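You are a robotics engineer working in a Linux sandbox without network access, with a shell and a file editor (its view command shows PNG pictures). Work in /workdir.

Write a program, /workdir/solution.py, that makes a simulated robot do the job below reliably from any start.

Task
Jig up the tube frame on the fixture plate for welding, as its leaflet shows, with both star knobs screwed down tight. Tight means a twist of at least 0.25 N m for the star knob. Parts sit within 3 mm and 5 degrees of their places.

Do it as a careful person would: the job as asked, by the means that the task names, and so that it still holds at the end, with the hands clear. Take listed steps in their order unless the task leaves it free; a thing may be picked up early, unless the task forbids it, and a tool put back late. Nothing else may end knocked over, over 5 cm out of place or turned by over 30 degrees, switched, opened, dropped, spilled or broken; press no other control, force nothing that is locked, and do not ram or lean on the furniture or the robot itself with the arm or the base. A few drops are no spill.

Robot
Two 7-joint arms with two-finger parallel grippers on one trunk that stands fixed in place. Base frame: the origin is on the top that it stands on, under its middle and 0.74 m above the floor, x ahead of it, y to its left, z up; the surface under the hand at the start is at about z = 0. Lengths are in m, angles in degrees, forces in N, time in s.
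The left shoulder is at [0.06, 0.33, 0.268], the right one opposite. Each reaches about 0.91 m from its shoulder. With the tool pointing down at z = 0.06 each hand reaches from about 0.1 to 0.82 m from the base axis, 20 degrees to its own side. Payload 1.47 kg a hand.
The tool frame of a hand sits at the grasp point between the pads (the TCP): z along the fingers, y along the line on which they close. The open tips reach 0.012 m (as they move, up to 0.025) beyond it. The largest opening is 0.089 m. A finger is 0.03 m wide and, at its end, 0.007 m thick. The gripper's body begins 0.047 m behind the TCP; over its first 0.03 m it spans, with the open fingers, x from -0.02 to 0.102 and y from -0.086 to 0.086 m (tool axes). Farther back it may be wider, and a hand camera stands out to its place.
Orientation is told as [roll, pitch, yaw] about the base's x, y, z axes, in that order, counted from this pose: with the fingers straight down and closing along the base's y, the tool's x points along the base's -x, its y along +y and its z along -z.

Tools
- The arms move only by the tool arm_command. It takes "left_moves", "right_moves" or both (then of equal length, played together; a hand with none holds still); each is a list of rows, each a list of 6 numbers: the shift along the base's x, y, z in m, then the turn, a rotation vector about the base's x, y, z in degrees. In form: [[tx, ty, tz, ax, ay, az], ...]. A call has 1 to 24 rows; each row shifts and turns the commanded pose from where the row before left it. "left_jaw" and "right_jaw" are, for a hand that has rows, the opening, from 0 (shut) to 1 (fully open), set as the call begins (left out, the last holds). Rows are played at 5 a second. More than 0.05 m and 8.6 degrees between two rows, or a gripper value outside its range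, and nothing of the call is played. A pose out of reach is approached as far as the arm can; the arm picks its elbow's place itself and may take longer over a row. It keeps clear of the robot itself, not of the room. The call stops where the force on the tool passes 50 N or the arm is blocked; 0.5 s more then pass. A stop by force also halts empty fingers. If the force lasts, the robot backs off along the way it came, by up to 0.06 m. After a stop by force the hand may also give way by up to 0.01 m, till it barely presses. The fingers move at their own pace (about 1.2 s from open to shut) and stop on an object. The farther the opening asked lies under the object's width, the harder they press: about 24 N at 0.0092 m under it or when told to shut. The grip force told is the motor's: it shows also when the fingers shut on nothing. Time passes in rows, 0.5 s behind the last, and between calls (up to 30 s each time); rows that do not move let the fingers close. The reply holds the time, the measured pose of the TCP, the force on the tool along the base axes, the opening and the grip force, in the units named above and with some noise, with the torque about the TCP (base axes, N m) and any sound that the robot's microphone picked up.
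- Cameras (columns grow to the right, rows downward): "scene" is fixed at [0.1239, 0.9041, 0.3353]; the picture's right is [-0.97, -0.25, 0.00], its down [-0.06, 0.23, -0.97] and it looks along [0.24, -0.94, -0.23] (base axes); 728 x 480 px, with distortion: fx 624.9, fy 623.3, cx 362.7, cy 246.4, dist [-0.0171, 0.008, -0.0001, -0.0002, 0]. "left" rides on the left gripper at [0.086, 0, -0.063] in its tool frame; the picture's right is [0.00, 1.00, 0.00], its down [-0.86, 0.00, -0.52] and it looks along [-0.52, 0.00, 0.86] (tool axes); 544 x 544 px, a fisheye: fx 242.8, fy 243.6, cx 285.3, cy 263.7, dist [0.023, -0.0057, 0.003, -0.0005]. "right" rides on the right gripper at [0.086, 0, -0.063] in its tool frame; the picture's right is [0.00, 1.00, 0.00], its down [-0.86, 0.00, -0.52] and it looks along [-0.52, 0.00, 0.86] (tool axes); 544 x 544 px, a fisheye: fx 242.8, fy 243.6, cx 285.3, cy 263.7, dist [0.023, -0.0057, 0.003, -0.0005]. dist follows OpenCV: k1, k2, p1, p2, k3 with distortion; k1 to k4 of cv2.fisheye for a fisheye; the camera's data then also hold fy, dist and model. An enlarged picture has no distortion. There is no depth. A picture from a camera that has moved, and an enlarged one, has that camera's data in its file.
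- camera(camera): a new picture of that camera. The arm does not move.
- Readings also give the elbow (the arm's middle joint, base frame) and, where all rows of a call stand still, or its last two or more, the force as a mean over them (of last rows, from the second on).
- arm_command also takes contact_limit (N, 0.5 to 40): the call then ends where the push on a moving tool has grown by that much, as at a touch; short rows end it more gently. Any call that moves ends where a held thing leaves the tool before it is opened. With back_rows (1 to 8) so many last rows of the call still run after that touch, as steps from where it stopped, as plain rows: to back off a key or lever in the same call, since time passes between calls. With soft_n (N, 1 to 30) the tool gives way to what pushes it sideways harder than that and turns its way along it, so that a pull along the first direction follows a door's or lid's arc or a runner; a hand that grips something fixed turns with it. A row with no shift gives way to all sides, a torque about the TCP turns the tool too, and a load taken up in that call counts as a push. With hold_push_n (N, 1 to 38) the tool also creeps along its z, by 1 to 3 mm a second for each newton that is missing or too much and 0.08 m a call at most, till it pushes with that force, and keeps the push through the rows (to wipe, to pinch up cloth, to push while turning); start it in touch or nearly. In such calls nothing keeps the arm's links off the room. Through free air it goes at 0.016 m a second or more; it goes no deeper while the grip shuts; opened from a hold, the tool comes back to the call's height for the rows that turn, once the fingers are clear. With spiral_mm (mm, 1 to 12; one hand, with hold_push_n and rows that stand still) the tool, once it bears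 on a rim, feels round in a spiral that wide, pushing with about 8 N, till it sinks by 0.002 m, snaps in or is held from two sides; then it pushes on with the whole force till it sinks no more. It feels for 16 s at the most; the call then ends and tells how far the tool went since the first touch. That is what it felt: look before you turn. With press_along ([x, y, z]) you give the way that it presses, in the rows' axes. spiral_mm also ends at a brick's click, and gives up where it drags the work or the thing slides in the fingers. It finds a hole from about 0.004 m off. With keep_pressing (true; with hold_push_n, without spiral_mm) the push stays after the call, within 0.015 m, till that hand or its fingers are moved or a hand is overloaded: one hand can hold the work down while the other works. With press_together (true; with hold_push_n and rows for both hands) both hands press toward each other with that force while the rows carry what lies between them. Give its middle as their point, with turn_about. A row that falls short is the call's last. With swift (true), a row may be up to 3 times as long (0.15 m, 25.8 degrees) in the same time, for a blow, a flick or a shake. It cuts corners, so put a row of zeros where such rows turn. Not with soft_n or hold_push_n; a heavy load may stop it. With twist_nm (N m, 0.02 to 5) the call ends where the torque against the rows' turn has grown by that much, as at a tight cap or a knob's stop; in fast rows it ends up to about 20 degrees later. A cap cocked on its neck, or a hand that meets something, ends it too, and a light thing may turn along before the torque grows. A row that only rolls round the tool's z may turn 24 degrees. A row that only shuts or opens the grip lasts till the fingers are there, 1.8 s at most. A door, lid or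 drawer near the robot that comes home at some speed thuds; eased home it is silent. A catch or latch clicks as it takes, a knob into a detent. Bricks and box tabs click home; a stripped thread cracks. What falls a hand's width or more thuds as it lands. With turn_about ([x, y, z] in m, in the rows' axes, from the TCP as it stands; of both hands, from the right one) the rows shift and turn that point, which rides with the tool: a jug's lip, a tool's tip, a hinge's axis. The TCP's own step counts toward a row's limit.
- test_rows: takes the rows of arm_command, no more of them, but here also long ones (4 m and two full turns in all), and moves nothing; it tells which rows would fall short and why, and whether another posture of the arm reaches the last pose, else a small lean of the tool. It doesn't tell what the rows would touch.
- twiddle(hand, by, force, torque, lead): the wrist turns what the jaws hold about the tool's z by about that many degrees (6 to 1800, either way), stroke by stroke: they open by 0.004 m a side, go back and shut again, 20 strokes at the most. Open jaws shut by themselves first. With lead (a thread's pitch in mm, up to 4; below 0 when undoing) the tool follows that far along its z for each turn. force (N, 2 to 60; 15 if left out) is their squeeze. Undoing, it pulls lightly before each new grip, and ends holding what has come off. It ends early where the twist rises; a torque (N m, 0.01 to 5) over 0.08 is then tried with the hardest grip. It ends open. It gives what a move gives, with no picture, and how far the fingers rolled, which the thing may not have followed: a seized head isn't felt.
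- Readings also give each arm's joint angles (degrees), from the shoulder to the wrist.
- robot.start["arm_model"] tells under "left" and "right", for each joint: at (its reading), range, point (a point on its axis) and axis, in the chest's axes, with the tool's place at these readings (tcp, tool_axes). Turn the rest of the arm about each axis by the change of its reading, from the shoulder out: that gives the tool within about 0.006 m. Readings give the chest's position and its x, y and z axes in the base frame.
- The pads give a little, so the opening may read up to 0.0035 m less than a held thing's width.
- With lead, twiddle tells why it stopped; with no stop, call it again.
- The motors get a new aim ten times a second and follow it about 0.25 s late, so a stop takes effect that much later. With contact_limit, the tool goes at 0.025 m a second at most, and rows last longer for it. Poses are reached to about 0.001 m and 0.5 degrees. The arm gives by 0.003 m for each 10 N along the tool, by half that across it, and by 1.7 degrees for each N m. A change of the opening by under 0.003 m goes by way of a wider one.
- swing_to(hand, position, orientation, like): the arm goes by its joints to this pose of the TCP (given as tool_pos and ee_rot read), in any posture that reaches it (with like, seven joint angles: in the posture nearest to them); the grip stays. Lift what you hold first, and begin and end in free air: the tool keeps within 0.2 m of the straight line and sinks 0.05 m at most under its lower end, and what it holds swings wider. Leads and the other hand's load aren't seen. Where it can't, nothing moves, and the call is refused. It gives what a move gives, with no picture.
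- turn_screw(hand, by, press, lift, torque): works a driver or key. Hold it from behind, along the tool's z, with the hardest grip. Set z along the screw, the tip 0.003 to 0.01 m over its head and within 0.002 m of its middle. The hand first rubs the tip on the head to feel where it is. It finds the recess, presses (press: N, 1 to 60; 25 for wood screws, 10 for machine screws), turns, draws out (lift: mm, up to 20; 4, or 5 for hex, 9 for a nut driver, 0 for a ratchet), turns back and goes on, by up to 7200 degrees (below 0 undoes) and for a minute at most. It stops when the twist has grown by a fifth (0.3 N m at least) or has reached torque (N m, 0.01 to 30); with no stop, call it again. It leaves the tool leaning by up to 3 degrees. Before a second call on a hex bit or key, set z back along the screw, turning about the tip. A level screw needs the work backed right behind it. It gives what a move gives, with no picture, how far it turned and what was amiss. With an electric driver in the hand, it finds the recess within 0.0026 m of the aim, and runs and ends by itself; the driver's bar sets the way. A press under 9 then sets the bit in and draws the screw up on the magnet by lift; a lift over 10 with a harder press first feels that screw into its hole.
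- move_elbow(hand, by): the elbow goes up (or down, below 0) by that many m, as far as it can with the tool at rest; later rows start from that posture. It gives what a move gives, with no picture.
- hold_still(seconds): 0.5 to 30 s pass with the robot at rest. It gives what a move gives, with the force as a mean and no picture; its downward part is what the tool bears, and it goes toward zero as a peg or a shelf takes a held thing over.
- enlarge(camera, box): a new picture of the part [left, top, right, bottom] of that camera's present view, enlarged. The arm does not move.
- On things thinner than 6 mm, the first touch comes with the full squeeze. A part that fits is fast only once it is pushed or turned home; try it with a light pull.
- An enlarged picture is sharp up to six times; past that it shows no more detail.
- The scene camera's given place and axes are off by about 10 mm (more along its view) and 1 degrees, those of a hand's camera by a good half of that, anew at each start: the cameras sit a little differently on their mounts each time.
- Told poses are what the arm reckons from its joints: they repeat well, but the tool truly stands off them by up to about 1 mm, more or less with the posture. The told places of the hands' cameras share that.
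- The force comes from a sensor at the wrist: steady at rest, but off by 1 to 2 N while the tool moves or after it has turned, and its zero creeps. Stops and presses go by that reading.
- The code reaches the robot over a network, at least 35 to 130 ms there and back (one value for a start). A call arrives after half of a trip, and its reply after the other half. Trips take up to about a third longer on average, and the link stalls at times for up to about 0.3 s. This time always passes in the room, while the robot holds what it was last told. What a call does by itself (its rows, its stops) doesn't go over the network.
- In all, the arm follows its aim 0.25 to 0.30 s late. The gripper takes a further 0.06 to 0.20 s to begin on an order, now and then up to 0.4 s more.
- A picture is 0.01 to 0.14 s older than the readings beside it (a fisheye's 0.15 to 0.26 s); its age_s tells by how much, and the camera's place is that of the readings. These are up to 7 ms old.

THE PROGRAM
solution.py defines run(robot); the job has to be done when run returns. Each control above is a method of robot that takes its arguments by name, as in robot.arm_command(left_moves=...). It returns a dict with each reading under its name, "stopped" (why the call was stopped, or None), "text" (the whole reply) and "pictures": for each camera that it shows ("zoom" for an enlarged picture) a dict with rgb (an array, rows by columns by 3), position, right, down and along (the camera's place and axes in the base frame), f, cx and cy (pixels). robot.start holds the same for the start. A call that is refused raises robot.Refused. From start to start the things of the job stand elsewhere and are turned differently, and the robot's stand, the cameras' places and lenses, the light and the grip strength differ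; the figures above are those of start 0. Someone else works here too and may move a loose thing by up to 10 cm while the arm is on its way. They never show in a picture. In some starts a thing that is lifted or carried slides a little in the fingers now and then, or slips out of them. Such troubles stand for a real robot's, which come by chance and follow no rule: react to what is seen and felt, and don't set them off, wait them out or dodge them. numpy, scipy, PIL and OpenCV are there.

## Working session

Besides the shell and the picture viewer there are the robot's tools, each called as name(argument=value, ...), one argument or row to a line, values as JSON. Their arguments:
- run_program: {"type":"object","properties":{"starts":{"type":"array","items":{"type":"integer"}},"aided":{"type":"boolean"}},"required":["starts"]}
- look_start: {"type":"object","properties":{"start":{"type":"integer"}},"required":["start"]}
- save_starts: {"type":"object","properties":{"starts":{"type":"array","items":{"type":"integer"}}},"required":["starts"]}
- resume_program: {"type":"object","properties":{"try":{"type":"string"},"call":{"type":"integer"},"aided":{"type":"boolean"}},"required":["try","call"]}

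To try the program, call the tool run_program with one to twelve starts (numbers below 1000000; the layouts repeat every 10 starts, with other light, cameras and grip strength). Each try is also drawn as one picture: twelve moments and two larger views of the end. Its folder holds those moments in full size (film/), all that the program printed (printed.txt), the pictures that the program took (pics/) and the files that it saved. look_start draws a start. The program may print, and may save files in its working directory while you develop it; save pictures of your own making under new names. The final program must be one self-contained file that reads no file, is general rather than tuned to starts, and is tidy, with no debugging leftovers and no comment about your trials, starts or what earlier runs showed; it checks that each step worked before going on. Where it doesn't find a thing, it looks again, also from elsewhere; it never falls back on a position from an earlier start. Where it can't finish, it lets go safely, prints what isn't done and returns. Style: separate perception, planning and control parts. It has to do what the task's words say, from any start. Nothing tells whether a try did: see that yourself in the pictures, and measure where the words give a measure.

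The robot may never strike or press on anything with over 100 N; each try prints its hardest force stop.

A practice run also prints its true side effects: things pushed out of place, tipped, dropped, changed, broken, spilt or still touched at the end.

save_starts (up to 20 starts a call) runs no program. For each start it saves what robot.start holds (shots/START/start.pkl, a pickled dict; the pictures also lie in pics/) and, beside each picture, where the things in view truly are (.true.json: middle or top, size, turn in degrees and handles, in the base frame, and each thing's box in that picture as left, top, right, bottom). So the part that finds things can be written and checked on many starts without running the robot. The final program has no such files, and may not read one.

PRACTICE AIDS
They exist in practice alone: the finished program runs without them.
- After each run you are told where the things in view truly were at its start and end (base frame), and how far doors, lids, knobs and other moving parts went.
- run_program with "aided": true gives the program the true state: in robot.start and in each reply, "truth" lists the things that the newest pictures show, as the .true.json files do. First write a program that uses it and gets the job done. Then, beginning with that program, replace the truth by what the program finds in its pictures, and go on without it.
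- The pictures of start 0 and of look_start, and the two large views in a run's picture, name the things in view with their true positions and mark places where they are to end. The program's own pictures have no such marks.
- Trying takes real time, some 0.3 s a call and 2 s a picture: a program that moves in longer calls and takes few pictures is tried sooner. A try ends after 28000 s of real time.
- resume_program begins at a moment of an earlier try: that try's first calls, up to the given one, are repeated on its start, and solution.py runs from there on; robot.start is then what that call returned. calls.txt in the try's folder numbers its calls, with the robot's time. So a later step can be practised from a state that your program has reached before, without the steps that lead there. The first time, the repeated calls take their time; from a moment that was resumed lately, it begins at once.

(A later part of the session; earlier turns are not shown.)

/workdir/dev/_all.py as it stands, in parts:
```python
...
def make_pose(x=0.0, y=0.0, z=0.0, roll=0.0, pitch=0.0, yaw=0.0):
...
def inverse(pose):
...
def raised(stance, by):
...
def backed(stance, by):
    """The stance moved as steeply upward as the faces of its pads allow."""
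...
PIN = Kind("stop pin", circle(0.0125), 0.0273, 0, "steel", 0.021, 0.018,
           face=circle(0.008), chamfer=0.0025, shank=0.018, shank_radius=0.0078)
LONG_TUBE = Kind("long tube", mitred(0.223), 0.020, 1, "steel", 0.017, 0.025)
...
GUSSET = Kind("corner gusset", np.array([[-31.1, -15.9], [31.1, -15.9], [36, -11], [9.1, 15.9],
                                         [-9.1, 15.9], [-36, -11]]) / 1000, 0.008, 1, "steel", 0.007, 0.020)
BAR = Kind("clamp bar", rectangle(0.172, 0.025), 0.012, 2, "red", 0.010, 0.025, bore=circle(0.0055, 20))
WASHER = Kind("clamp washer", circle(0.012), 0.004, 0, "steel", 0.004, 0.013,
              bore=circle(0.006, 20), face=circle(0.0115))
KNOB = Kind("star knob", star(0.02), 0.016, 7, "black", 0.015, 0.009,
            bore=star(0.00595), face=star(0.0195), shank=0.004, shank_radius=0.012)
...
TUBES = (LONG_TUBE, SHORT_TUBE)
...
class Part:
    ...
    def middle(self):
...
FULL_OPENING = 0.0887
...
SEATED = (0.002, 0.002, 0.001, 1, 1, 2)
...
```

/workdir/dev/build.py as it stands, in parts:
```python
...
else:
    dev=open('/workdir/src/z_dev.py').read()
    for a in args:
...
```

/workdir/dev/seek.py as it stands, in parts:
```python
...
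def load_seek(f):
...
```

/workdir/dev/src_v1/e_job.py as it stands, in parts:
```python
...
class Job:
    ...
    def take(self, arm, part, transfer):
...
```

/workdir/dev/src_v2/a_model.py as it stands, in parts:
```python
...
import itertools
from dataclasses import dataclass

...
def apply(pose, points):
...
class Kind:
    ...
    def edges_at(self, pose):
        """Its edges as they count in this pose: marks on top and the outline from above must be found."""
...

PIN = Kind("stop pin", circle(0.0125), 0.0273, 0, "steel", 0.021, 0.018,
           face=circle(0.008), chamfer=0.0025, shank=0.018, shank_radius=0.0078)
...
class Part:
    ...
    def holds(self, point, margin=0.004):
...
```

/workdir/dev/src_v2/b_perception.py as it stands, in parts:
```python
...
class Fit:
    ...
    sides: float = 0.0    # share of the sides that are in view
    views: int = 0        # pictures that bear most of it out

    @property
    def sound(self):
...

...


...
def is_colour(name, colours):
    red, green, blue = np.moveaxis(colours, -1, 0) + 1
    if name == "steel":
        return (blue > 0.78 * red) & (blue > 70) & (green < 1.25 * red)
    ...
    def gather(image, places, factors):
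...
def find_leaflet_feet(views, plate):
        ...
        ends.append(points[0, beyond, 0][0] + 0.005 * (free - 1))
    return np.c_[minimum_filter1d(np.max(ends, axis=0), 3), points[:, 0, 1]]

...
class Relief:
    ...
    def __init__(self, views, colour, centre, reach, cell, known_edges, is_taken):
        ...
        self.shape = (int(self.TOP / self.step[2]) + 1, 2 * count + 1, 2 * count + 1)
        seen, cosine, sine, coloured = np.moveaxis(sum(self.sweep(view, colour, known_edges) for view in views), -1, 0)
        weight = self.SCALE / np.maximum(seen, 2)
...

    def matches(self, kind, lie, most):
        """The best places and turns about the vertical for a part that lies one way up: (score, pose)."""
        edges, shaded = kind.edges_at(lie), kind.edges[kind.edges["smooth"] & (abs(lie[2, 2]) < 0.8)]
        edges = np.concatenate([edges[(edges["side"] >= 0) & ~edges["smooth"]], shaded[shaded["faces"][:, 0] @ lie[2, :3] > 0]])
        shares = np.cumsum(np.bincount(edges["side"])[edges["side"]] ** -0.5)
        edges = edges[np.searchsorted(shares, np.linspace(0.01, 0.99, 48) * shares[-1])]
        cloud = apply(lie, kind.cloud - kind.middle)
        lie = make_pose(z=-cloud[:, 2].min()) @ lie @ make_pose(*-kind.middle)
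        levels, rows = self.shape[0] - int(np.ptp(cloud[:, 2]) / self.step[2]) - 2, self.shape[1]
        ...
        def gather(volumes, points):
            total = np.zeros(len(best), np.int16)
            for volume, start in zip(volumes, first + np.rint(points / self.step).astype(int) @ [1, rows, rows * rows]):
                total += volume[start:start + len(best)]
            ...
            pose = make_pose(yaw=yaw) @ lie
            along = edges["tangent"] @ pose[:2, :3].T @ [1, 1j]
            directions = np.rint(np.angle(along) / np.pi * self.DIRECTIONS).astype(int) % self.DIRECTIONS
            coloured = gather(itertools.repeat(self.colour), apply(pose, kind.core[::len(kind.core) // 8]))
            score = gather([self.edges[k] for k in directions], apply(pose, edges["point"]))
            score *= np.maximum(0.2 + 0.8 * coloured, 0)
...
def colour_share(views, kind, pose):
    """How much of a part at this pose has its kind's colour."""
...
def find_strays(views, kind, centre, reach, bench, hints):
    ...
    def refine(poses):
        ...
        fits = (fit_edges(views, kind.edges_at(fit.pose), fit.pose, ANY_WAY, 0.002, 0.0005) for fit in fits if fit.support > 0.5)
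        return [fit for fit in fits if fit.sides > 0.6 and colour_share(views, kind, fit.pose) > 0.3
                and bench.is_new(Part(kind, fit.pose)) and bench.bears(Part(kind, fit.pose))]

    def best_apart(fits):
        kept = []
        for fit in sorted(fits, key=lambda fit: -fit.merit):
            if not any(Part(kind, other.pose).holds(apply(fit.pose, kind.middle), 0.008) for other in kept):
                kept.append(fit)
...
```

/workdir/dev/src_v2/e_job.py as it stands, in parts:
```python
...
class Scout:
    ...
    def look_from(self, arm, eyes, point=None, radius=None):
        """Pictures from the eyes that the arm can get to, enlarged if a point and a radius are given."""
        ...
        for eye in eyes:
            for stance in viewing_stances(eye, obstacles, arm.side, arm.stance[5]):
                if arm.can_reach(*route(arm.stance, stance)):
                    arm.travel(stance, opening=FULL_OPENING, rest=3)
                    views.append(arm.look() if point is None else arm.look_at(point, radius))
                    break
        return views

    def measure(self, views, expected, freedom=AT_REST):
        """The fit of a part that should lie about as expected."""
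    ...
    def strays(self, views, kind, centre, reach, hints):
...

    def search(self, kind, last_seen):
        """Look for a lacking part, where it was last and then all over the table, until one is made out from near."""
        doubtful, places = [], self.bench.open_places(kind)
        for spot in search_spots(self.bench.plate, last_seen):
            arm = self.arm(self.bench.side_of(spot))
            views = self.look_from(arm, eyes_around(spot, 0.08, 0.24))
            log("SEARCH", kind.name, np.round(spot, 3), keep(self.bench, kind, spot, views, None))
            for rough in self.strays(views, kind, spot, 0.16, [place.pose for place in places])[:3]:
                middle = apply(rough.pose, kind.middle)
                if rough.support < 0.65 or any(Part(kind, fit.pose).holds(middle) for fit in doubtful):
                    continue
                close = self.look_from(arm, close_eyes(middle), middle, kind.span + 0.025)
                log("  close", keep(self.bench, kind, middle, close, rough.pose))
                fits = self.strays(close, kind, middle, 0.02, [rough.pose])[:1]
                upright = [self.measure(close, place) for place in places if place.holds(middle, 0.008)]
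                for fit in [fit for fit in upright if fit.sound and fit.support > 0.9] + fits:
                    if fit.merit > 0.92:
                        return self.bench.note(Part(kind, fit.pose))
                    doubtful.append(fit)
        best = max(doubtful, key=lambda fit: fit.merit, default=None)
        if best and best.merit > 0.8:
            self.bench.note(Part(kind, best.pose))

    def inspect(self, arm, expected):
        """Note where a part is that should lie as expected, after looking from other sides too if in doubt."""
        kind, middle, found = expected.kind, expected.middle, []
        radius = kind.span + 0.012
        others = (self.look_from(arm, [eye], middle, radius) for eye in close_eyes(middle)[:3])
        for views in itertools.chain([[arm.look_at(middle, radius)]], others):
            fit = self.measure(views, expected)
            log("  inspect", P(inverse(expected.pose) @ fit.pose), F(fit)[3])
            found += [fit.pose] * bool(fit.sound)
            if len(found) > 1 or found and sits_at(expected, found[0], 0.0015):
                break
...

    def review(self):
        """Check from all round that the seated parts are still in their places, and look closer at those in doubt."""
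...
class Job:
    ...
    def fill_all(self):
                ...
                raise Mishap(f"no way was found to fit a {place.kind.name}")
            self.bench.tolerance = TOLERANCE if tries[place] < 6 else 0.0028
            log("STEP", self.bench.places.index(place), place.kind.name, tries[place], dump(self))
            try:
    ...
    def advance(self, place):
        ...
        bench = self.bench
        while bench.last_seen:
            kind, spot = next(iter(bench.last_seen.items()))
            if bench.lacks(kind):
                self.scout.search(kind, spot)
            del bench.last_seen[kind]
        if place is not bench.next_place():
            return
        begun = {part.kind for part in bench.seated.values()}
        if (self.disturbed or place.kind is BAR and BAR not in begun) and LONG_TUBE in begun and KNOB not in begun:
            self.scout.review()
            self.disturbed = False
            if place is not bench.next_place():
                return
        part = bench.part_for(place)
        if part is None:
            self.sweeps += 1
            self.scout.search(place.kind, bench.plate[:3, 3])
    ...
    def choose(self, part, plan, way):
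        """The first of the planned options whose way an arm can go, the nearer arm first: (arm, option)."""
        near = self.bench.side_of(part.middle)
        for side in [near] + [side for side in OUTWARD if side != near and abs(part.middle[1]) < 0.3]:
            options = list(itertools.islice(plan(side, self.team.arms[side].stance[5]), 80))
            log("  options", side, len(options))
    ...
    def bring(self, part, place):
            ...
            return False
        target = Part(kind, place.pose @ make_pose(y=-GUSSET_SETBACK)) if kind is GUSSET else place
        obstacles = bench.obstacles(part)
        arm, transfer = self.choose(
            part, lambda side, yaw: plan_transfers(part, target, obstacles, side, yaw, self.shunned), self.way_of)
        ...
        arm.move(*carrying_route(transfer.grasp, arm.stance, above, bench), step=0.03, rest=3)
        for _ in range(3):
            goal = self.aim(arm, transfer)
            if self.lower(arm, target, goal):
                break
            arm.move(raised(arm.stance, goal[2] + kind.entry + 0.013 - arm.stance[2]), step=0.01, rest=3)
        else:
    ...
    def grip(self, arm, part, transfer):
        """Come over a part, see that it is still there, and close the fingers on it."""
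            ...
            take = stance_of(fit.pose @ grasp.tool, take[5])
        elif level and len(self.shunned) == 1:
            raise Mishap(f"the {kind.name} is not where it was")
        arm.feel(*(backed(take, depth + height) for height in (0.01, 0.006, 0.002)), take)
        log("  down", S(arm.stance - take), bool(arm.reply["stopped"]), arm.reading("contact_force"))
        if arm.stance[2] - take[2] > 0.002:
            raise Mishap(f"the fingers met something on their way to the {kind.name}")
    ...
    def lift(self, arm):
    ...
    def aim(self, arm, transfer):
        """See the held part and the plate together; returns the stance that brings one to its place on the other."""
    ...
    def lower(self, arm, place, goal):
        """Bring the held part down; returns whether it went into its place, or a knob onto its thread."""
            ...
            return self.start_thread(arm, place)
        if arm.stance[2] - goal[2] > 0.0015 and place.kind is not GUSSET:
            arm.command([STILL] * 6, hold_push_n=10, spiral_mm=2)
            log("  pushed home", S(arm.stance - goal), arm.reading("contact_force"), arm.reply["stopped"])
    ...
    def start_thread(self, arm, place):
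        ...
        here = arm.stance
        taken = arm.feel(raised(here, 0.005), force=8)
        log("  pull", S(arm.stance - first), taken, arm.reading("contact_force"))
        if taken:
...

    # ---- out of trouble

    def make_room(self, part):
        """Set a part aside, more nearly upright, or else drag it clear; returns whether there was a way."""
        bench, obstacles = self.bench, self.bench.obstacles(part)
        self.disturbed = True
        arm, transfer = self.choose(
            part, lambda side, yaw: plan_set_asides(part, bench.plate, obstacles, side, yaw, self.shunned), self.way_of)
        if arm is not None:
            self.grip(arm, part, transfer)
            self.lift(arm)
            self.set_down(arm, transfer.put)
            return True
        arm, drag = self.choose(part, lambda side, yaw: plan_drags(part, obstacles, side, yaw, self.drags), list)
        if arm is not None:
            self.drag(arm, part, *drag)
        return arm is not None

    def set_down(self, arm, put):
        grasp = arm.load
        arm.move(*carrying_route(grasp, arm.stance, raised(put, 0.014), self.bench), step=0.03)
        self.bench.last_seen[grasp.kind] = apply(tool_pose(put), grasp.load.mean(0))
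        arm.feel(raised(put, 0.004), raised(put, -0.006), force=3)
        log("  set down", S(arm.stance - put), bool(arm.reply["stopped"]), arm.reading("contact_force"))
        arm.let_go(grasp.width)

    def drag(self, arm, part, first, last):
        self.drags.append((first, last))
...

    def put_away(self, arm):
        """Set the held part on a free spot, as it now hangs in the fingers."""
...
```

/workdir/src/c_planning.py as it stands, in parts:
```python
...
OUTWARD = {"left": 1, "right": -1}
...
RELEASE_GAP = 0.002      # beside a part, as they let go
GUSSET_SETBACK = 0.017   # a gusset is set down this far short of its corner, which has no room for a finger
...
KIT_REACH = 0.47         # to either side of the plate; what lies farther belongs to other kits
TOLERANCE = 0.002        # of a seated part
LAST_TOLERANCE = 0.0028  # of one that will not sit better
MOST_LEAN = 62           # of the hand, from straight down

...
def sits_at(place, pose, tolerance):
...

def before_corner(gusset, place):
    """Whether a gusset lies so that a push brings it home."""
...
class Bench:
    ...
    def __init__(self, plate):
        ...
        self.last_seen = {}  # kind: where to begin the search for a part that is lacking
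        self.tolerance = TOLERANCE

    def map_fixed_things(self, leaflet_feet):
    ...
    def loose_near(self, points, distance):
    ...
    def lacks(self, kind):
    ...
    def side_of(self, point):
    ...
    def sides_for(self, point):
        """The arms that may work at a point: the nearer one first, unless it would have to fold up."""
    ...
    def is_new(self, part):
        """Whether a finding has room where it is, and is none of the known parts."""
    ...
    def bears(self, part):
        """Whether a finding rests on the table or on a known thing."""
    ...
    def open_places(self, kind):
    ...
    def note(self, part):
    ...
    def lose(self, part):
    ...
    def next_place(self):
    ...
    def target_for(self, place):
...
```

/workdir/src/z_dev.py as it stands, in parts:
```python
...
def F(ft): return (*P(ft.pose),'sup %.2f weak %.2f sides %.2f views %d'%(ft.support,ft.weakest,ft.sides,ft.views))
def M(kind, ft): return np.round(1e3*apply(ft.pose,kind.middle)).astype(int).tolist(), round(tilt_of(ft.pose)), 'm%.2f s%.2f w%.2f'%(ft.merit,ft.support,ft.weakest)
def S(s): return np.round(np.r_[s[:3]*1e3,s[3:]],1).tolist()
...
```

```bash
cd /workdir && cat > dev/ed.py <<'E'
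def edit(p, pairs):
    p='/workdir/src/'+p
    s=open(p).read()
    for a,b in pairs:
        assert s.count(a)==1,(p,s.count(a),a)
        s=s.replace(a,b)
    open(p,'w').write(s)
def between(p, start, end, new):
    p='/workdir/src/'+p
    s=open(p).read(); assert s.count(start)==1,(s.count(start),start)
    i=s.index(start); j=s.index(end,i) if end else len(s)
    open(p,'w').write(s[:i]+new+s[j:])
E
python3 - <<'E'
exec(open('/workdir/dev/ed.py').read())
edit('e_job.py',[
('''            for stance in viewing_stances(eye, obstacles, arm.side, arm.stance[5]):
                if arm.can_reach(*route(arm.stance, stance)):
                    arm.travel(stance, opening=FULL_OPENING, rest=3)
                    views.append(arm.look() if point is None else arm.look_at(point, radius))
                    break
        return views
''','''            stances = viewing_stances(eye, obstacles, arm.side, arm.stance[5])
            stance = next((stance for stance in stances if arm.can_reach(*route(arm.stance, stance))), None)
            try:
                if stance is not None:
                    arm.travel(stance, opening=FULL_OPENING, rest=3)
                    views.append(arm.look() if point is None else arm.look_at(point, radius))
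            except Stuck:
                arm.unwind()
        return views
'''),
('''            self.bench.tolerance = TOLERANCE if tries[place] < 6 else 0.0028
''','''            self.bench.tolerance = tolerance_for(place.kind, tries[place])
'''),
('''        while bench.last_seen:
            kind, spot = next(iter(bench.last_seen.items()))
            if bench.lacks(kind):
                self.scout.search(kind, spot)
            del bench.last_seen[kind]
''','''        for spot in [spot for kind, spot in bench.last_seen.items() if self.disturbed and bench.lacks(kind)]:
            self.scout.look_round(spot)
        self.scout.find_lacking()
'''),
('''            self.scout.review()
            self.disturbed = False
            if place is not bench.next_place():
                return
        part = bench.part_for(place)
''','''            self.scout.review()
            self.scout.find_lacking()
        self.disturbed = False
        if place is not bench.next_place():
            return
        part = bench.part_for(place)
'''),
('''        if place is not bench.next_place():
            return
        begun =''','''        begun ='''),
('''        near = self.bench.side_of(part.middle)
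        for side in [near] + [side for side in OUTWARD if side != near and abs(part.middle[1]) < 0.3]:
''','''        for side in self.bench.sides_for(part.middle):
'''),
('''        target = Part(kind, place.pose @ make_pose(y=-GUSSET_SETBACK)) if kind is GUSSET else place
        obstacles = bench.obstacles(part)
''','''        target, obstacles = bench.target_for(place), bench.obstacles(part)
'''),
('''        for _ in range(3):
            goal = self.aim(arm, transfer)
            if self.lower(arm, target, goal):
                break
''','''        for nudge in (0, 0.001, -0.001):
            goal = self.aim(arm, transfer) + np.r_[nudge * place.pose[:3, 0], 0, 0, 0] * (kind in TUBES)
            if self.lower(arm, target, goal):
                break
            self.disturbed = True
'''),
('''        elif level and len(self.shunned) == 1:
''','''        elif level and sum(np.linalg.norm(tool[:2, 3] - part.middle[:2]) < kind.span + 0.01 for tool in self.shunned) == 1:
'''),
('''bool(arm.reply["stopped"]), arm.reading("contact_force"))
        if arm.stance[2] - take[2] > 0.002:''','''bool(arm.reply["stopped"]), arm.reading("contact_force"), "j4", arm.reading("joint angles")[3])
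        if arm.stance[2] - take[2] > 0.002:'''),
('''        if arm.stance[2] - goal[2] > 0.0015 and place.kind is not GUSSET:
''','''        if arm.stance[2] - goal[2] > 0.0015 and place.kind in (PIN, BAR, WASHER):
'''),
('''        taken = arm.feel(raised(here, 0.005), force=8)
''','''        taken = arm.follow([raised(here, 0.007)], 0.005, contact_limit=12) or arm.stance[2] - here[2] < 0.0018
'''),
('''    # ---- out of trouble
''','''    # ---- out of trouble
@@'''),
])
between('e_job.py','@@','    def set_down(','''
    def make_room(self, part):
        """Set aside a part or what hems it in, or else drag it clear; returns whether there was a way."""
        bench, self.disturbed = self.bench, True

        def is_in_the_way(other):
            obstacles = bench.obstacles(part, other)
            return other is not part and any(next(plan_set_asides(part, bench.plate, obstacles, side, 0, self.shunned), None)
                                             for side in bench.sides_for(part.middle))

        return (self.set_aside(part) or any(map(self.set_aside, filter(is_in_the_way, bench.loose_near(part.cloud, 0.02))))
                or self.drag(part))

    def set_aside(self, part):
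        """Set a part on a free spot, more nearly upright; returns whether there was a way."""
        plate, obstacles = self.bench.plate, self.bench.obstacles(part)
        arm, transfer = self.choose(
            part, lambda side, yaw: plan_set_asides(part, plate, obstacles, side, yaw, self.shunned), self.way_of)
        if arm is not None:
            self.grip(arm, part, transfer)
            self.lift(arm)
            self.set_down(arm, transfer.put)
        return arm is not None

''')
between('e_job.py','    def drag(','    def put_away(','''    def drag(self, part):
        """Draw a part along under shut fingers; returns whether there was a way."""
        plate, obstacles = self.bench.plate, self.bench.obstacles(part)
        arm, drag = self.choose(part, lambda side, yaw: plan_drags(part, plate, obstacles, side, yaw, self.drags), list)
        if arm is None:
            return False
        first, last = drag
        self.drags.append(drag)
        arm.travel(raised(first, 0.03), opening=0)
        arm.grip(0)
        self.bench.lose(part)
        if arm.feel(raised(first, 0.012), raised(first, -0.004), force=3):
            log("  drag from", S(arm.stance - first))
            pressing = raised(arm.stance, -0.003)
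            arm.follow([pressing, pressing + last - first], 0.005, contact_limit=16)
        log("  dragged", S(arm.stance - first), S(last - first), arm.reply["stopped"], arm.reading("contact_force"))
        self.bench.last_seen[part.kind] = arm.stance[:3]
        arm.move(raised(arm.stance, 0.03), step=0.015)
        return True

    def recover(self, mishap):
        """Put down what the hand still holds, and get the hand clear."""
        arm, self.disturbed = self.team.busy, True
        with contextlib.suppress(Mishap, self.robot.Refused):
            if arm.holding:
                self.put_away(arm)
        if arm.load:
            self.bench.last_seen[arm.load.kind] = arm.stance[:3]
            held, width, arm.load = arm.holding, arm.load.width, None
            if held:
                arm.follow([raised(arm.stance, -arm.stance[2])], 0.005, contact_limit=5)
                arm.grip(width + 2 * RELEASE_GAP)
        arm.follow([backed(arm.stance, 0.04)], 0.015)
        if isinstance(mishap, Stuck):
            arm.unwind()

''')
between('e_job.py','    def review(self)','\n\n# =====','''    def has_left(self, views, part, spot):
        """Whether the views show that a part is no longer at a spot."""
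        fit = self.measure(views, part, SEATED)
        log("  review", part.kind.name, P(inverse(spot.pose) @ fit.pose), F(fit)[3])
        return not sits_at(spot, fit.pose, 0.0025) if fit.sound else fit.sides > 0.7 and fit.support < 0.55

    def look_round(self, spot):
        """Check that the loose parts near a spot are still where they were."""
        views = self.look_from(self.arm(self.bench.side_of(spot)), eyes_around(spot, 0.08, 0.24))
        for part in self.bench.loose_near(spot[None], 0.1):
            if self.has_left(views, part, part):
                self.bench.lose(part)

    def review(self):
        """Check from all round that the seated parts are still in their places, and look closer at those in doubt."""
        bench, arm = self.bench, self.arm(self.team.busy.side)
        views = self.look_from(arm, eyes_around(bench.plate[:3, 3], 0.11, 0.24))
        for place, part in list(bench.seated.items()):
            if part.kind is not KNOB and self.has_left(views, part, place):
                bench.lose(part)
                self.inspect(arm, place)
''')
edit('c_planning.py',[
('''TOLERANCE = 0.002        # of a seated part
LAST_TOLERANCE = 0.0028  # of one that will not sit better
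''',''),
('''        self.tolerance = TOLERANCE
''','''        self.tolerance = tolerance_for(PIN, 0)
'''),
('''def before_corner(''','''def tolerance_for(kind, tries):
    """How far off a part may sit; the long tubes must leave room for the short ones, and patience has its end."""
    return min((0.0012 if kind is LONG_TUBE else 0.0019) + 0.00015 * tries, 0.0028)


def before_corner('''),
])
E
ls /tmp/ft | wc -l; cat /tmp/t16?.txt; pgrep -f t16
```

```text
88
6169
6173
```

```bash
cd /workdir && sleep 560; ls /tmp/ft | wc -l; pgrep -f t16
```

```text
200
6169
6173
```

```bash
cd /workdir && sleep 400; ls /tmp/ft | wc -l; pgrep -f t16; cat > dev/t17.py <<'E'
import pickle,glob,numpy as np,sys
D=[(f[8:-4],pickle.load(open(f,'rb'))) for f in sorted(glob.glob('/tmp/ft/*.pkl'))]
def good(c,d): return any(np.linalg.norm(c['mid']*1e3-t[0])<7 and (abs(c['tilt']-t[1])<25 or d['kind'] not in('stop pin','star knob') ) for t in d['true'])
def near(c,d): return any(np.linalg.norm(c['mid']*1e3-t[0])<15 for t in d['true'])
def fmt(c): return 'm%.2f r%.2f/%.2f/%.2f c%.2f t%d'%(c['merit'],c['score'],*c['rs'],c['col'],c['tilt'])
close=sys.argv[1]=='c'
key=lambda c: c['merit']+c['rs'][0]*max(0,0.2+0.8*c['rs'][1])
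if __name__=='__main__':
  for n,d in D:
    if d['close']!=close or d['kind'].split()[-1]!=sys.argv[2]: continue
    cs=[c for c in d['c'] if c['col']>0.3]
    inreach=[t for t in d['true'] if np.abs(np.array(t[0][:2])-d['spot'][:2]*1e3).max()<(30 if close else 165)]
    g=max([c for c in cs if good(c,d)],key=key,default=None); b=max([c for c in cs if not near(c,d)],key=key,default=None)
    if len(sys.argv)>3 and not inreach and (not b or key(b)<float(sys.argv[3])): continue
    print(n[9:],d['nviews'],inreach[0][1] if inreach else '-','|',fmt(g) if g else '','|',(fmt(b),np.round(b['mid']*1e3).astype(int).tolist()) if b else '')
E
python3 dev/t17.py r pin 1.0
```

```text
265
6169
24_0061 4 98 | m1.25 r0.43/0.47/0.97 c0.96 t97 | ('m0.66 r0.29/0.25/0.94 c0.95 t85', [291, -168, 37])
24_0103 4 0 | m1.19 r0.30/0.79/0.52 c0.49 t0 | ('m0.70 r0.07/0.02/0.71 c1.00 t160', [307, -14, 70])
24_0290 3 90 | m0.94 r0.33/0.47/0.94 c0.98 t90 | ('m0.75 r0.15/0.25/0.59 c0.60 t76', [283, -458, 19])
24_0351 3 0 | m1.16 r0.46/0.78/0.55 c0.48 t0 | ('m0.85 r0.09/0.15/0.33 c0.42 t83', [310, -265, 38])
24_0383 3 0 | m1.20 r0.36/0.80/0.46 c0.45 t4 | ('m0.61 r0.08/0.13/0.56 c0.58 t33', [310, -268, 37])
25_0289 4 90 | m0.73 r0.36/0.41/0.85 c0.89 t89 | ('m0.63 r0.18/0.14/0.88 c0.97 t87', [242, 275, 10])
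25_0301 4 90 | m0.93 r0.21/0.26/0.87 c0.85 t89 | ('m0.68 r0.19/0.23/0.88 c0.88 t23', [295, 251, 46])
25_0494 4 90 | m0.84 r0.43/0.43/0.91 c0.91 t88 | ('m0.62 r0.18/0.16/0.92 c0.91 t94', [309, 288, 12])
25_0529 4 90 | m0.83 r0.51/0.49/0.98 c1.00 t88 | ('m0.75 r0.20/0.21/0.49 c0.80 t73', [547, 200, 44])
25_0574 4 0 | m1.21 r0.21/0.80/0.54 c0.53 t1 | ('m0.73 r0.15/0.18/0.57 c0.61 t151', [343, 249, 50])
25_0615 4 90 | m1.06 r0.44/0.49/0.95 c0.96 t88 | ('m0.74 r0.24/0.23/0.94 c0.95 t89', [352, 135, 47])
25_0661 4 0 | m1.18 r0.28/0.77/0.38 c0.38 t5 | ('m0.75 r0.19/0.21/0.83 c0.82 t163', [263, -14, 53])
26_0081 4 0 | m1.22 r0.48/0.80/0.34 c0.34 t1 | ('m0.71 r0.18/0.16/0.55 c0.53 t85', [336, -194, 14])
26_0122 4 0 | m1.15 r0.37/0.78/0.43 c0.41 t4 | ('m1.05 r0.10/0.09/0.84 c0.91 t13', [225, 33, 48])
26_0177 4 0 | m1.24 r0.21/0.77/0.35 c0.36 t6 | ('m0.86 r0.25/0.45/0.38 c0.34 t161', [227, -243, 46])
26_0286 4 0 | m1.25 r0.21/0.78/0.35 c0.34 t6 | ('m0.80 r0.25/0.48/0.32 c0.35 t162', [227, -296, 45])
27_0062 4 90 | m0.99 r0.42/0.45/1.00 c1.00 t89 | ('m0.73 r0.18/0.22/0.73 c0.68 t5', [352, 90, 26])
27_0105 4 0 | m1.03 r0.50/0.80/0.49 c0.49 t7 | ('m0.81 r0.16/0.17/0.89 c0.89 t18', [308, -24, 39])
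28_0101 4 90 | m1.00 r0.35/0.41/1.00 c1.00 t89 | ('m0.68 r0.17/0.15/0.88 c0.88 t27', [244, 45, 36])
28_0113 4 - |  | ('m0.87 r0.15/0.15/0.89 c0.88 t92', [244, 66, 47])
28_0391 4 90 | m1.14 r0.38/0.49/1.00 c1.00 t90 | ('m0.70 r0.26/0.27/1.00 c1.00 t87', [245, 66, 45])
28_0540 4 90 | m1.13 r0.30/0.33/0.90 c0.88 t90 | ('m0.76 r0.22/0.23/0.88 c0.88 t83', [244, 66, 45])
28_0579 4 91 | m1.16 r0.51/0.48/1.00 c1.00 t90 | ('m0.78 r0.26/0.26/1.00 c1.00 t83', [270, -3, 46])
29_0081 4 0 | m1.16 r0.41/0.68/0.56 c0.48 t1 | ('m0.67 r0.23/0.23/0.75 c0.60 t126', [232, -144, 27])
30_0159 4 180 | m1.00 r0.34/0.46/0.64 c0.67 t175 | ('m0.78 r0.11/0.13/0.54 c0.77 t5', [334, -44, 29])
30_0193 3 90 | m0.94 r0.49/0.50/1.00 c1.00 t88 | ('m0.82 r0.11/0.12/0.73 c0.74 t6', [316, -48, 34])
30_0231 4 90 | m0.92 r0.42/0.50/0.98 c0.99 t89 | ('m0.76 r0.22/0.22/0.99 c1.00 t91', [165, -176, 12])
30_0276 4 0 | m1.19 r0.23/0.79/0.54 c0.49 t2 | ('m0.74 r0.11/0.15/0.42 c0.43 t77', [318, -217, 27])
30_0319 4 0 | m1.18 r0.11/0.79/0.54 c0.53 t6 | ('m0.76 r0.16/0.20/0.81 c0.80 t130', [319, -54, 71])
30_0360 4 0 | m1.21 r0.16/0.80/0.50 c0.52 t5 | ('m0.74 r0.11/0.11/0.61 c0.61 t4', [319, -48, 34])
```

```bash
cd /workdir && sleep 200; ls /tmp/ft | wc -l; pgrep -f t16; for k in gusset washer knob; do echo == $k; python3 dev/t17.py r $k 1.15 | sed "s/[(')]//g; s/, /,/g"; done
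```

```text
274
6169
== gusset
21_0312 4 0 |  | m0.91 r0.30/0.27/1.00 c1.00 t63,[536,121,18]
21_0369 4 0 | m0.72 r0.28/0.26/1.00 c1.00 t19 | m0.88 r0.27/0.40/0.91 c0.94 t76,[540,-85,17]
21_0427 4 0 | m0.73 r0.27/0.25/0.98 c1.00 t20 | m0.67 r0.27/0.42/0.65 c0.61 t92,[544,-49,18]
21_0648 4 - |  | m0.85 r0.39/0.33/0.99 c1.00 t75,[534,459,24]
21_0751 4 0 | m0.71 r0.27/0.27/1.00 c1.00 t15 | m0.70 r0.28/0.38/0.74 c0.75 t94,[292,-132,51]
21_0862 4 0 |  | m0.79 r0.30/0.31/0.72 c0.31 t85,[346,171,19]
21_0962 4 0 | m0.72 r0.27/0.27/1.00 c1.00 t18 | m0.75 r0.24/0.20/0.89 c0.91 t23,[376,-58,53]
21_1271 4 0 | m1.06 r0.24/0.25/0.95 c0.97 t14 | m0.68 r0.22/0.32/0.45 c0.36 t89,[115,249,36]
24_0573 4 180 | m1.25 r0.49/0.51/1.00 c1.00 t0 | m1.09 r0.30/0.25/0.61 c0.88 t63,[532,-61,18]
24_0619 4 180 | m1.30 r0.50/0.53/0.99 c1.00 t1 | m1.00 r0.35/0.40/0.87 c0.89 t71,[533,-51,18]
24_0665 4 180 | m1.29 r0.30/0.53/1.00 c1.00 t0 | m0.88 r0.32/0.34/0.92 c0.92 t72,[533,-87,17]
24_0711 4 180 | m1.30 r0.52/0.53/1.00 c1.00 t1 | m1.00 r0.31/0.39/0.50 c0.71 t70,[534,-58,17]
24_0757 4 180 | m1.30 r0.49/0.50/1.00 c1.00 t1 | m0.87 r0.32/0.31/1.00 c1.00 t68,[532,-114,16]
24_0838 4 169 | m1.29 r0.49/0.46/1.00 c1.00 t10 | m1.10 r0.33/0.37/0.56 c0.71 t71,[534,-59,16]
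24_0887 4 173 | m1.30 r0.43/0.49/0.65 c1.00 t5 | m0.90 r0.36/0.30/1.00 c1.00 t81,[417,-133,50]
24_0934 4 180 | m1.30 r0.62/0.64/1.00 c1.00 t1 | m0.95 r0.34/0.24/0.92 c1.00 t84,[423,-135,57]
24_0981 4 180 | m1.30 r0.67/0.66/0.99 c1.00 t1 | m0.87 r0.28/0.27/1.00 c1.00 t81,[433,-136,74]
24_1028 4 180 | m1.30 r0.67/0.66/0.99 c1.00 t1 | m0.93 r0.34/0.32/1.00 c1.00 t80,[421,-133,58]
24_1074 4 180 | m1.30 r0.67/0.65/0.99 c1.00 t1 | m0.92 r0.30/0.29/1.00 c1.00 t76,[404,-135,54]
24_1121 4 180 | m1.30 r0.64/0.65/0.99 c1.00 t0 | m0.88 r0.24/0.30/0.47 c0.50 t57,[401,-155,63]
24_1171 4 180 | m1.30 r0.66/0.65/1.00 c1.00 t1 | m0.68 r0.30/0.46/0.97 c0.95 t57,[551,-239,20]
24_1220 4 180 | m1.30 r0.64/0.65/0.99 c1.00 t1 | m0.82 r0.28/0.33/0.57 c0.58 t78,[717,-341,65]
24_1270 4 180 | m1.26 r0.62/0.63/1.00 c1.00 t1 | m0.65 r0.21/0.40/0.83 c0.84 t35,[573,-241,21]
24_1317 4 180 | m1.30 r0.61/0.64/0.96 c0.95 t1 | m0.65 r0.30/0.40/0.90 c0.93 t55,[573,-243,18]
24_1363 4 180 | m1.30 r0.59/0.60/0.99 c1.00 t1 | m0.72 r0.29/0.29/1.00 c1.00 t68,[717,-300,90]
24_1410 4 180 | m1.26 r0.49/0.59/0.96 c0.93 t1 | m0.89 r0.18/0.28/0.67 c0.65 t101,[444,-134,48]
24_1457 4 180 | m1.29 r0.59/0.60/0.98 c1.00 t1 | m0.98 r0.21/-0.02/0.37 c0.64 t75,[419,-125,50]
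24_1500 3 180 | m1.30 r0.57/0.62/0.98 c0.98 t1 | m0.81 r0.23/0.45/0.84 c0.84 t34,[614,-245,19]
25_0866 4 158 | m1.26 r0.40/0.41/0.99 c1.00 t20 | m1.01 r0.28/0.35/0.79 c0.79 t64,[535,18,21]
25_0962 4 20 | m1.28 r0.35/0.50/1.00 c1.00 t18 | m0.93 r0.35/0.33/0.97 c0.94 t63,[540,-57,13]
25_1008 4 180 | m1.30 r0.57/0.62/1.00 c1.00 t0 | m0.89 r0.35/0.44/0.99 c1.00 t67,[539,15,14]
25_1085 4 180 | m1.30 r0.61/0.63/1.00 c1.00 t0 | m0.76 r0.38/0.41/0.94 c0.91 t97,[541,25,13]
27_0635 4 0 | m0.79 r0.23/0.25/1.00 c1.00 t1 | m0.92 r0.20/0.04/0.26 c0.46 t61,[426,-42,65]
30_0796 4 0 | m1.25 r0.55/0.59/0.97 c1.00 t1 | m0.84 r0.34/0.31/1.00 c1.00 t94,[326,-132,56]
30_0876 4 0 | m0.92 r0.23/0.25/0.97 c0.99 t14 | m0.72 r0.19/0.19/0.81 c0.83 t52,[282,89,54]
== washer
21_1646 4 0 | m1.17 r0.32/0.39/1.00 c1.00 t1 | m0.73 r0.14/0.10/1.00 c1.00 t86,[275,87,58]
21_1691 4 0 | m1.17 r0.33/0.33/0.98 c1.00 t7 | m0.72 r0.11/0.14/0.39 c0.71 t28,[334,56,56]
21_1715 4 0 | m1.18 r0.33/0.30/0.98 c1.00 t6 | m0.88 r0.11/0.15/0.73 c0.45 t96,[222,168,12]
21_1778 4 0 | m1.26 r0.41/0.39/1.00 c1.00 t2 | m0.97 r0.15/0.14/0.88 c1.00 t87,[298,168,10]
21_1924 4 0 | m1.24 r0.21/0.38/1.00 c1.00 t3 | m0.82 r0.17/0.14/0.72 c0.65 t76,[359,-8,51]
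21_1982 4 0 | m1.25 r0.12/0.19/0.50 c0.97 t6 | m0.82 r0.15/0.15/0.97 c1.00 t103,[307,-71,61]
21_2287 4 0 | m1.24 r0.37/0.37/1.00 c1.00 t2 | m0.85 r0.13/0.13/0.90 c1.00 t85,[269,169,12]
21_2344 4 - |  | m1.07 r0.15/0.10/0.82 c0.89 t82,[493,474,16]
21_2402 4 0 |  | m0.87 r0.12/0.12/0.61 c0.67 t75,[335,-70,68]
25_1216 4 23 | m1.22 r0.48/0.50/0.92 c0.91 t22 | m0.86 r0.12/0.23/0.43 c0.44 t80,[204,-75,19]
25_1262 4 21 | m1.16 r0.44/0.47/0.93 c0.90 t19 | m0.81 r0.10/0.08/0.60 c0.58 t110,[260,-58,17]
25_1309 4 14 | m1.27 r0.36/0.63/1.00 c1.00 t13 | m0.77 r0.15/0.25/0.52 c0.52 t29,[210,-286,5]
25_1358 4 21 | m1.18 r0.40/0.46/0.89 c0.88 t20 | m0.81 r0.11/0.16/0.45 c0.48 t81,[200,-72,14]
25_1404 4 25 | m1.12 r0.43/0.45/0.95 c1.00 t22 | m1.05 r0.13/0.13/1.00 c1.00 t74,[539,3,12]
27_0765 4 0 | m1.19 r0.65/0.68/1.00 c1.00 t2 | m0.82 r0.15/0.09/0.75 c1.00 t70,[447,-87,42]
30_0990 4 0 | m1.28 r0.43/0.65/1.00 c1.00 t2 | m0.78 r0.17/0.20/0.36 c0.38 t93,[450,-124,49]
== knob
27_0866 4 - |  | m1.04 r0.15/0.19/0.99 c0.98 t0,[327,67,87]
27_1002 3 - |  | m1.14 r0.27/0.48/0.41 c0.35 t3,[139,-40,11]
29_0739 4 - |  | m1.23 r0.16/0.22/0.84 c0.90 t0,[328,65,86]
29_0866 4 - |  | m1.07 r0.15/0.21/0.86 c0.87 t0,[328,-35,86]
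30_1063 4 - |  | m1.24 r0.16/0.22/0.81 c0.83 t0,[395,116,64]
31_0713 4 - |  | m1.18 r0.33/0.37/0.91 c0.91 t1,[593,262,10]
31_0745 4 - |  | m1.13 r0.23/0.36/0.90 c0.91 t1,[593,262,11]
```

```bash
cd /workdir && for k in pin gusset washer knob; do echo == $k; python3 dev/t17.py c $k 1.05 | sed "s/[(')]//g; s/, /,/g; s/ c[01]\.[0-9]*//g; s/r[0-9.]*\//r/g; s/\/[01]\.[0-9]* / /g" | cut -c1-90 | awk '{ if ($0 ~ /\| m1\.[23]/ && $0 !~ /\| m1.* \| m(0.9|1)/) n++; else print } END {print n" clear"}'; done
```

```text
== pin
24_0305 5 90 | m1.03 r0.48 t89 | m0.61 r0.18 t89,[319,-337,13]
25_0316 5 90 | m1.11 r0.45 t88 | 
25_0509 5 90 | m1.05 r0.43 t89 | m0.62 r0.15 t92,[309,288,13]
25_0544 5 90 | m1.12 r0.49 t89 | m0.61 r0.18 t150,[438,320,27]
25_0630 5 90 | m1.22 r0.48 t89 | m0.90 r0.25 t80,[352,136,46]
25_0676 5 0 | m1.11 r0.77 t0 | 
26_0096 5 0 | m1.13 r0.79 t1 | m0.88 r0.56 t178,[264,-149,38]
26_0137 5 0 | m1.15 r0.75 t1 | 
27_0077 5 90 | m1.16 r0.47 t89 | m0.77 r0.29 t19,[371,79,33]
28_0128 5 90 | m1.10 r0.44 t89 | m0.78 r0.26 t23,[236,67,31]
28_0555 5 90 | m1.20 r0.44 t89 | m0.93 r0.25 t80,[244,67,46]
28_0594 5 91 | m1.18 r0.49 t90 | m0.78 r0.27 t85,[270,-3,46]
30_0168 3 180 | m1.04 r0.55 t177 | m0.75 r0.15 t40,[176,-312,24]
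30_0208 5 90 | m1.21 r0.51 t89 | m0.94 r0.22 t84,[158,-185,12]
30_0249 5 90 | m1.13 r0.50 t89 | m0.91 r0.23 t83,[165,-177,12]
15 clear
== gusset
21_0327 5 - |  | m0.71 r0.42 t85,[545,118,12]
21_0342 5 - |  | m0.70 r0.44 t93,[541,-78,16]
21_0998 5 0 | m1.00 r0.24 t0 | m0.74 r0.21 t58,[375,-50,50]
21_1286 5 0 | m0.90 r0.24 t3 | m0.60 r0.15 t58,[294,105,54]
24_0588 5 180 | m1.14 r0.51 t1 | m0.47 r0.20 t31,[404,-218,16]
24_0680 5 180 | m1.12 r0.52 t1 | 
24_0853 5 169 | m1.15 r0.46 t11 | 
24_1043 5 180 | m1.17 r0.65 t0 | 
24_1332 5 180 | m1.15 r0.63 t0 | 
24_1378 5 180 | m1.19 r0.57 t1 | 
24_1425 5 180 | m1.11 r0.58 t2 | m0.54 r0.44 t53,[592,-242,19]
24_1472 5 180 | m1.07 r0.57 t0 | 
25_1100 5 180 | m1.13 r0.60 t1 | m0.68 r0.44 t55,[443,-65,20]
27_0665 5 0 | m0.93 r0.23 t1 | m0.76 r0.19 t66,[292,70,58]
30_0891 5 0 | m0.94 r0.25 t2 | m0.63 r0.17 t84,[290,86,55]
15 clear
== washer
25_1231 5 23 | m1.11 r0.49 t22 | m0.71 r0.12 t61,[322,-88,12]
25_1277 5 21 | m1.14 r0.47 t18 | m0.87 r0.16 t62,[323,-87,13]
25_1324 5 14 | m1.15 r0.60 t14 | m1.06 r0.10 t69,[322,-204,21]
25_1373 5 21 | m1.14 r0.44 t20 | m0.82 r0.05 t68,[322,-91,12]
25_1419 5 - |  | m0.98 r0.07 t75,[540,34,15]
2 clear
== knob
27_0881 5 - |  | m1.19 r0.23 t0,[327,66,88]
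29_0881 5 - |  | m1.13 r0.25 t0,[328,-35,87]
30_1078 5 - |  | m1.19 r0.23 t0,[394,116,64]
31_0725 4 - |  | m1.17 r0.39 t1,[594,262,11]
31_0798 5 - |  | m1.15 r0.39 t0,[498,277,10]
3 clear
```

```bash
cd /workdir && pkill -f t16; python3 - <<'E'
exec(open('/workdir/dev/ed.py').read())
edit('a_model.py',[('''0.0273, 0, "steel", 0.021''','''0.0273, 0, "steel or yellow", 0.021''')])
edit('b_perception.py',[
('''    views: int = 0        # pictures that bear most of it out
''','''    views: int = 0        # pictures that bear most of it out
    relief: float = 0.0   # for a stray: how well the views agree on edges of its own there
'''),
('''    red, green, blue = np.moveaxis(colours, -1, 0) + 1
''','''    if " or " in name:
        return np.any([is_colour(each, colours) for each in name.split(" or ")], axis=0)
    red, green, blue = np.moveaxis(colours, -1, 0) + 1
'''),
('''    def matches(self, kind, lie, most):
        """The best places and turns about the vertical for a part that lies one way up: (score, pose)."""
        edges, shaded = kind.edges_at(lie), kind.edges[kind.edges["smooth"] & (abs(lie[2, 2]) < 0.8)]
        edges = np.concatenate([edges[(edges["side"] >= 0) & ~edges["smooth"]], shaded[shaded["faces"][:, 0] @ lie[2, :3] > 0]])
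        shares = np.cumsum(np.bincount(edges["side"])[edges["side"]] ** -0.5)
        edges = edges[np.searchsorted(shares, np.linspace(0.01, 0.99, 48) * shares[-1])]
        cloud = apply(lie, kind.cloud - kind.middle)
''','''    @staticmethod
    def template(kind, pose):
        """Samples of the edges that show of a part this way up; a lying cylinder shows by its shading."""
        edges, shaded = kind.edges_at(pose), kind.edges[kind.edges["smooth"] & (abs(pose[2, 2]) < 0.8)]
        edges = np.concatenate([edges[(edges["side"] >= 0) & ~edges["smooth"]], shaded[shaded["faces"][:, 0] @ pose[2, :3] > 0]])
        shares = np.cumsum(np.bincount(edges["side"])[edges["side"]] ** -0.5)
        return edges[np.searchsorted(shares, np.linspace(0.01, 0.99, 48) * shares[-1])]

    def cells(self, offsets):
        return np.rint(offsets / self.step).astype(int) @ [1, self.shape[1], self.shape[1] ** 2]

    def volumes_for(self, edges, pose):
        along = edges["tangent"] @ pose[:2, :3].T @ [1, 1j]
        return [self.edges[k] for k in np.rint(np.angle(along) / np.pi * self.DIRECTIONS).astype(int) % self.DIRECTIONS]

    def score(self, kind, pose):
        edges = self.template(kind, pose)
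        cells = np.clip(self.cells(apply(pose, edges["point"]) - self.origin), 0, len(self.colour) - 1)
        return np.mean([volume[cell] for volume, cell in zip(self.volumes_for(edges, pose), cells)]) / self.SCALE

    def matches(self, kind, lie, most):
        """The best places and turns about the vertical for a part that lies one way up: (score, pose)."""
        edges, cloud = self.template(kind, lie), apply(lie, kind.cloud - kind.middle)
'''),
('''first + np.rint(points / self.step).astype(int) @ [1, rows, rows * rows]):''','''first + self.cells(points)):'''),
('''            along = edges["tangent"] @ pose[:2, :3].T @ [1, 1j]
            directions = np.rint(np.angle(along) / np.pi * self.DIRECTIONS).astype(int) % self.DIRECTIONS
            coloured''','''            coloured'''),
('''gather([self.edges[k] for k in directions], apply''','''gather(self.volumes_for(edges, pose), apply'''),
('''        return [fit for fit in fits if fit.sides > 0.6 and colour_share(views, kind, fit.pose) > 0.3
                and bench.is_new(Part(kind, fit.pose)) and bench.bears(Part(kind, fit.pose))]
''','''        return [replace(fit, relief=relief.score(kind, fit.pose)) for fit in fits
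                if fit.sides > 0.6 and colour_share(views, kind, fit.pose) > 0.3
                and bench.is_new(Part(kind, fit.pose)) and bench.bears(Part(kind, fit.pose))]
'''),
('''        for fit in sorted(fits, key=lambda fit: -fit.merit):
            if not any(Part''','''        for fit in sorted(fits, key=lambda fit: -fit.merit - fit.relief):
            if not any(Part'''),
])
edit('a_model.py',[('from dataclasses import dataclass','from dataclasses import dataclass, replace')])
between('e_job.py','    def search(self','    def inspect(','''    def search(self, kind, last_seen):
        """Look for a lacking part, where it was last and then all over the table; returns whether one was made out."""
        doubtful, places = [], self.bench.open_places(kind)
        for spot in search_spots(self.bench.plate, last_seen):
            arm = self.arm(self.bench.side_of(spot))
            views = self.look_from(arm, eyes_around(spot, 0.08, 0.24))
            log("SEARCH", kind.name, np.round(spot, 3), keep(self.bench, kind, spot, views, None))
            for rough in self.strays(views, kind, spot, 0.16, [place.pose for place in places])[:3]:
                middle = apply(rough.pose, kind.middle)
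                if rough.merit + rough.relief < 0.95 or any(Part(kind, fit.pose).holds(middle) for fit in doubtful):
                    continue
                close = self.look_from(arm, close_eyes(middle), middle, kind.span + 0.025)
                log("  close", keep(self.bench, kind, middle, close, rough.pose))
                upright = [self.measure(close, place) for place in places if place.holds(middle, 0.008)]
                fits = [fit for fit in self.strays(close, kind, middle, 0.02, [rough.pose])[:1] if fit.relief > 0.18]
                for fit in [fit for fit in upright if fit.sound and fit.support > 0.9] + fits:
                    if fit.merit > 0.92:
                        self.bench.note(Part(kind, fit.pose))
                        return True
                    doubtful.append(fit)
        likely = [fit for fit in doubtful if fit.merit > 0.8]
        if likely:
            self.bench.note(Part(kind, max(likely, key=lambda fit: fit.merit + fit.relief).pose))
        return bool(likely)

    def find_lacking(self):
        """Search for the parts that were lost sight of."""
        for kind, spot in self.bench.last_seen.items():
            while self.bench.lacks(kind) and self.search(kind, spot):
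                pass
        self.bench.last_seen.clear()

''')
edit('z_dev.py',[("'m%.2f s%.2f w%.2f'%(ft.merit,ft.support,ft.weakest)","'m%.2f r%.2f'%(ft.merit,ft.relief)")])
E
sed -i "s/'m%.2f s%.2f w%.2f'%(ft.merit,ft.support,ft.weakest)/'m%.2f r%.2f'%(ft.merit,ft.relief)/" dev/seek.py
export OMP_NUM_THREADS=1; python3 dev/seek.py runs/019_start26/seek_0{081,096,122,177}.pkl runs/019_start30/seek_0{159,319}.pkl runs/019_start25/seek_0289.pkl; python3 - <<'E'
exec(open('/workdir/dev/seek.py').read().split("if __name__")[0])
d=load_seek('/workdir/runs/019_start31/seek_0725.pkl'); e=load_seek('/workdir/runs/019_start31/seek_0713.pkl')
cv2.imwrite('/workdir/dev/a.png',np.hstack([np.uint8(cv2.resize(v.image,(450,450)))[...,::-1] for v in d['views'][:2]+e['views'][:1]]))
print(np.round(d['bench'].leaflet_feet[150:185:2]*1e3).astype(int).tolist())
E
```

```text
0081 op pin [ 0.29 -0.1 ] [([264, -148, 23], 0)] [([265, -149, 22], 1, 'm1.22 r0.79'), ([227, 71, 25], 7, 'm0.79 r0.11'), ([337, -192, 12], 96, 'm0.74 r0.15')] 16
0096 op pin close [([264, -148, 23], 0)] [([265, -149, 23], 2, 'm1.13 r0.79'), ([268, -132, 55], 21, 'm0.62 r0.14')] 5
0122 op pin [ 0.16 -0.15] [([159, -145, 23], 0)] [([161, -146, 21], 5, 'm1.16 r0.79'), ([225, 33, 48], 13, 'm1.02 r0.09'), ([314, -253, 28], 79, 'm0.74 r0.16')] 15
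0177 op pin [ 0.23 -0.24] [([227, -242, 29], 0)] [([228, -245, 28], 3, 'm1.24 r0.76'), ([335, -194, 10], 91, 'm0.67 r0.15'), ([377, -314, 10], 94, 'm0.69 r0.11')] 17
0159 op pin [ 0.28 -0.2 ] [([163, -321, 23], 180)] [([165, -320, 22], 178, 'm1.02 r0.45'), ([338, -193, 8], 85, 'm0.72 r0.22'), ([334, -44, 29], 6, 'm0.78 r0.13')] 18
0319 op pin [ 0.16 -0.18] [([159, -184, 23], 0)] [([161, -184, 22], 1, 'm1.17 r0.81'), ([319, -54, 71], 130, 'm0.76 r0.20'), ([319, -47, 34], 5, 'm0.79 r0.12')] 20
0289 op pin [0.33 0.24] [([268, 280, 13], 90)] [([267, 281, 12], 90, 'm0.73 r0.41'), ([260, 259, 41], 60, 'm0.58 r0.16'), ([323, -3, 42], 12, 'm0.70 r0.02')] 15
[[541, 165], [541, 175], [541, 185], [541, 195], [541, 205], [541, 215], [541, 225], [721, 235], [721, 245], [721, 255], [721, 265], [721, 275], [721, 285], [721, 295], [721, 305], [721, 315], [721, 325], [721, 335]]
```

View /workdir/dev/a.png

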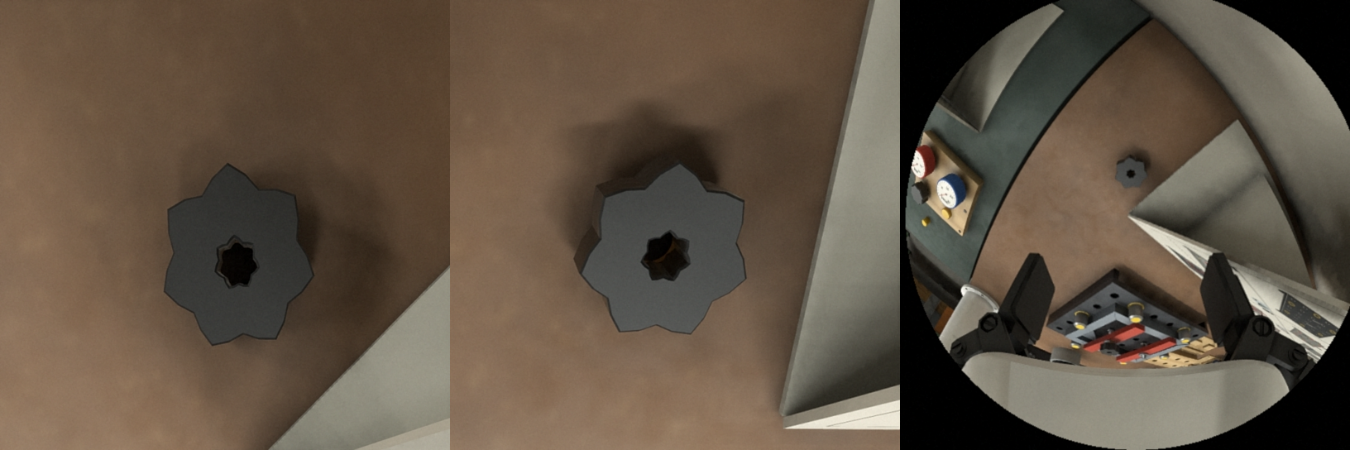

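```bash
cd /workdir && sed -i 's/minimum_filter1d(np.max(ends, axis=0), 3)/minimum_filter1d(np.max(ends, axis=0), 5)/' src/b_perception.py && sed -i 's/^PICK, NDROPS = .*/PICK, NDROPS = list(range(18)), 1/' dev/inject.py && python3 dev/build.py dev/inject.py && python3 -m pyflakes solution.py 2>&1 | head
```

```text
python3.13: No module named pyflakes
```

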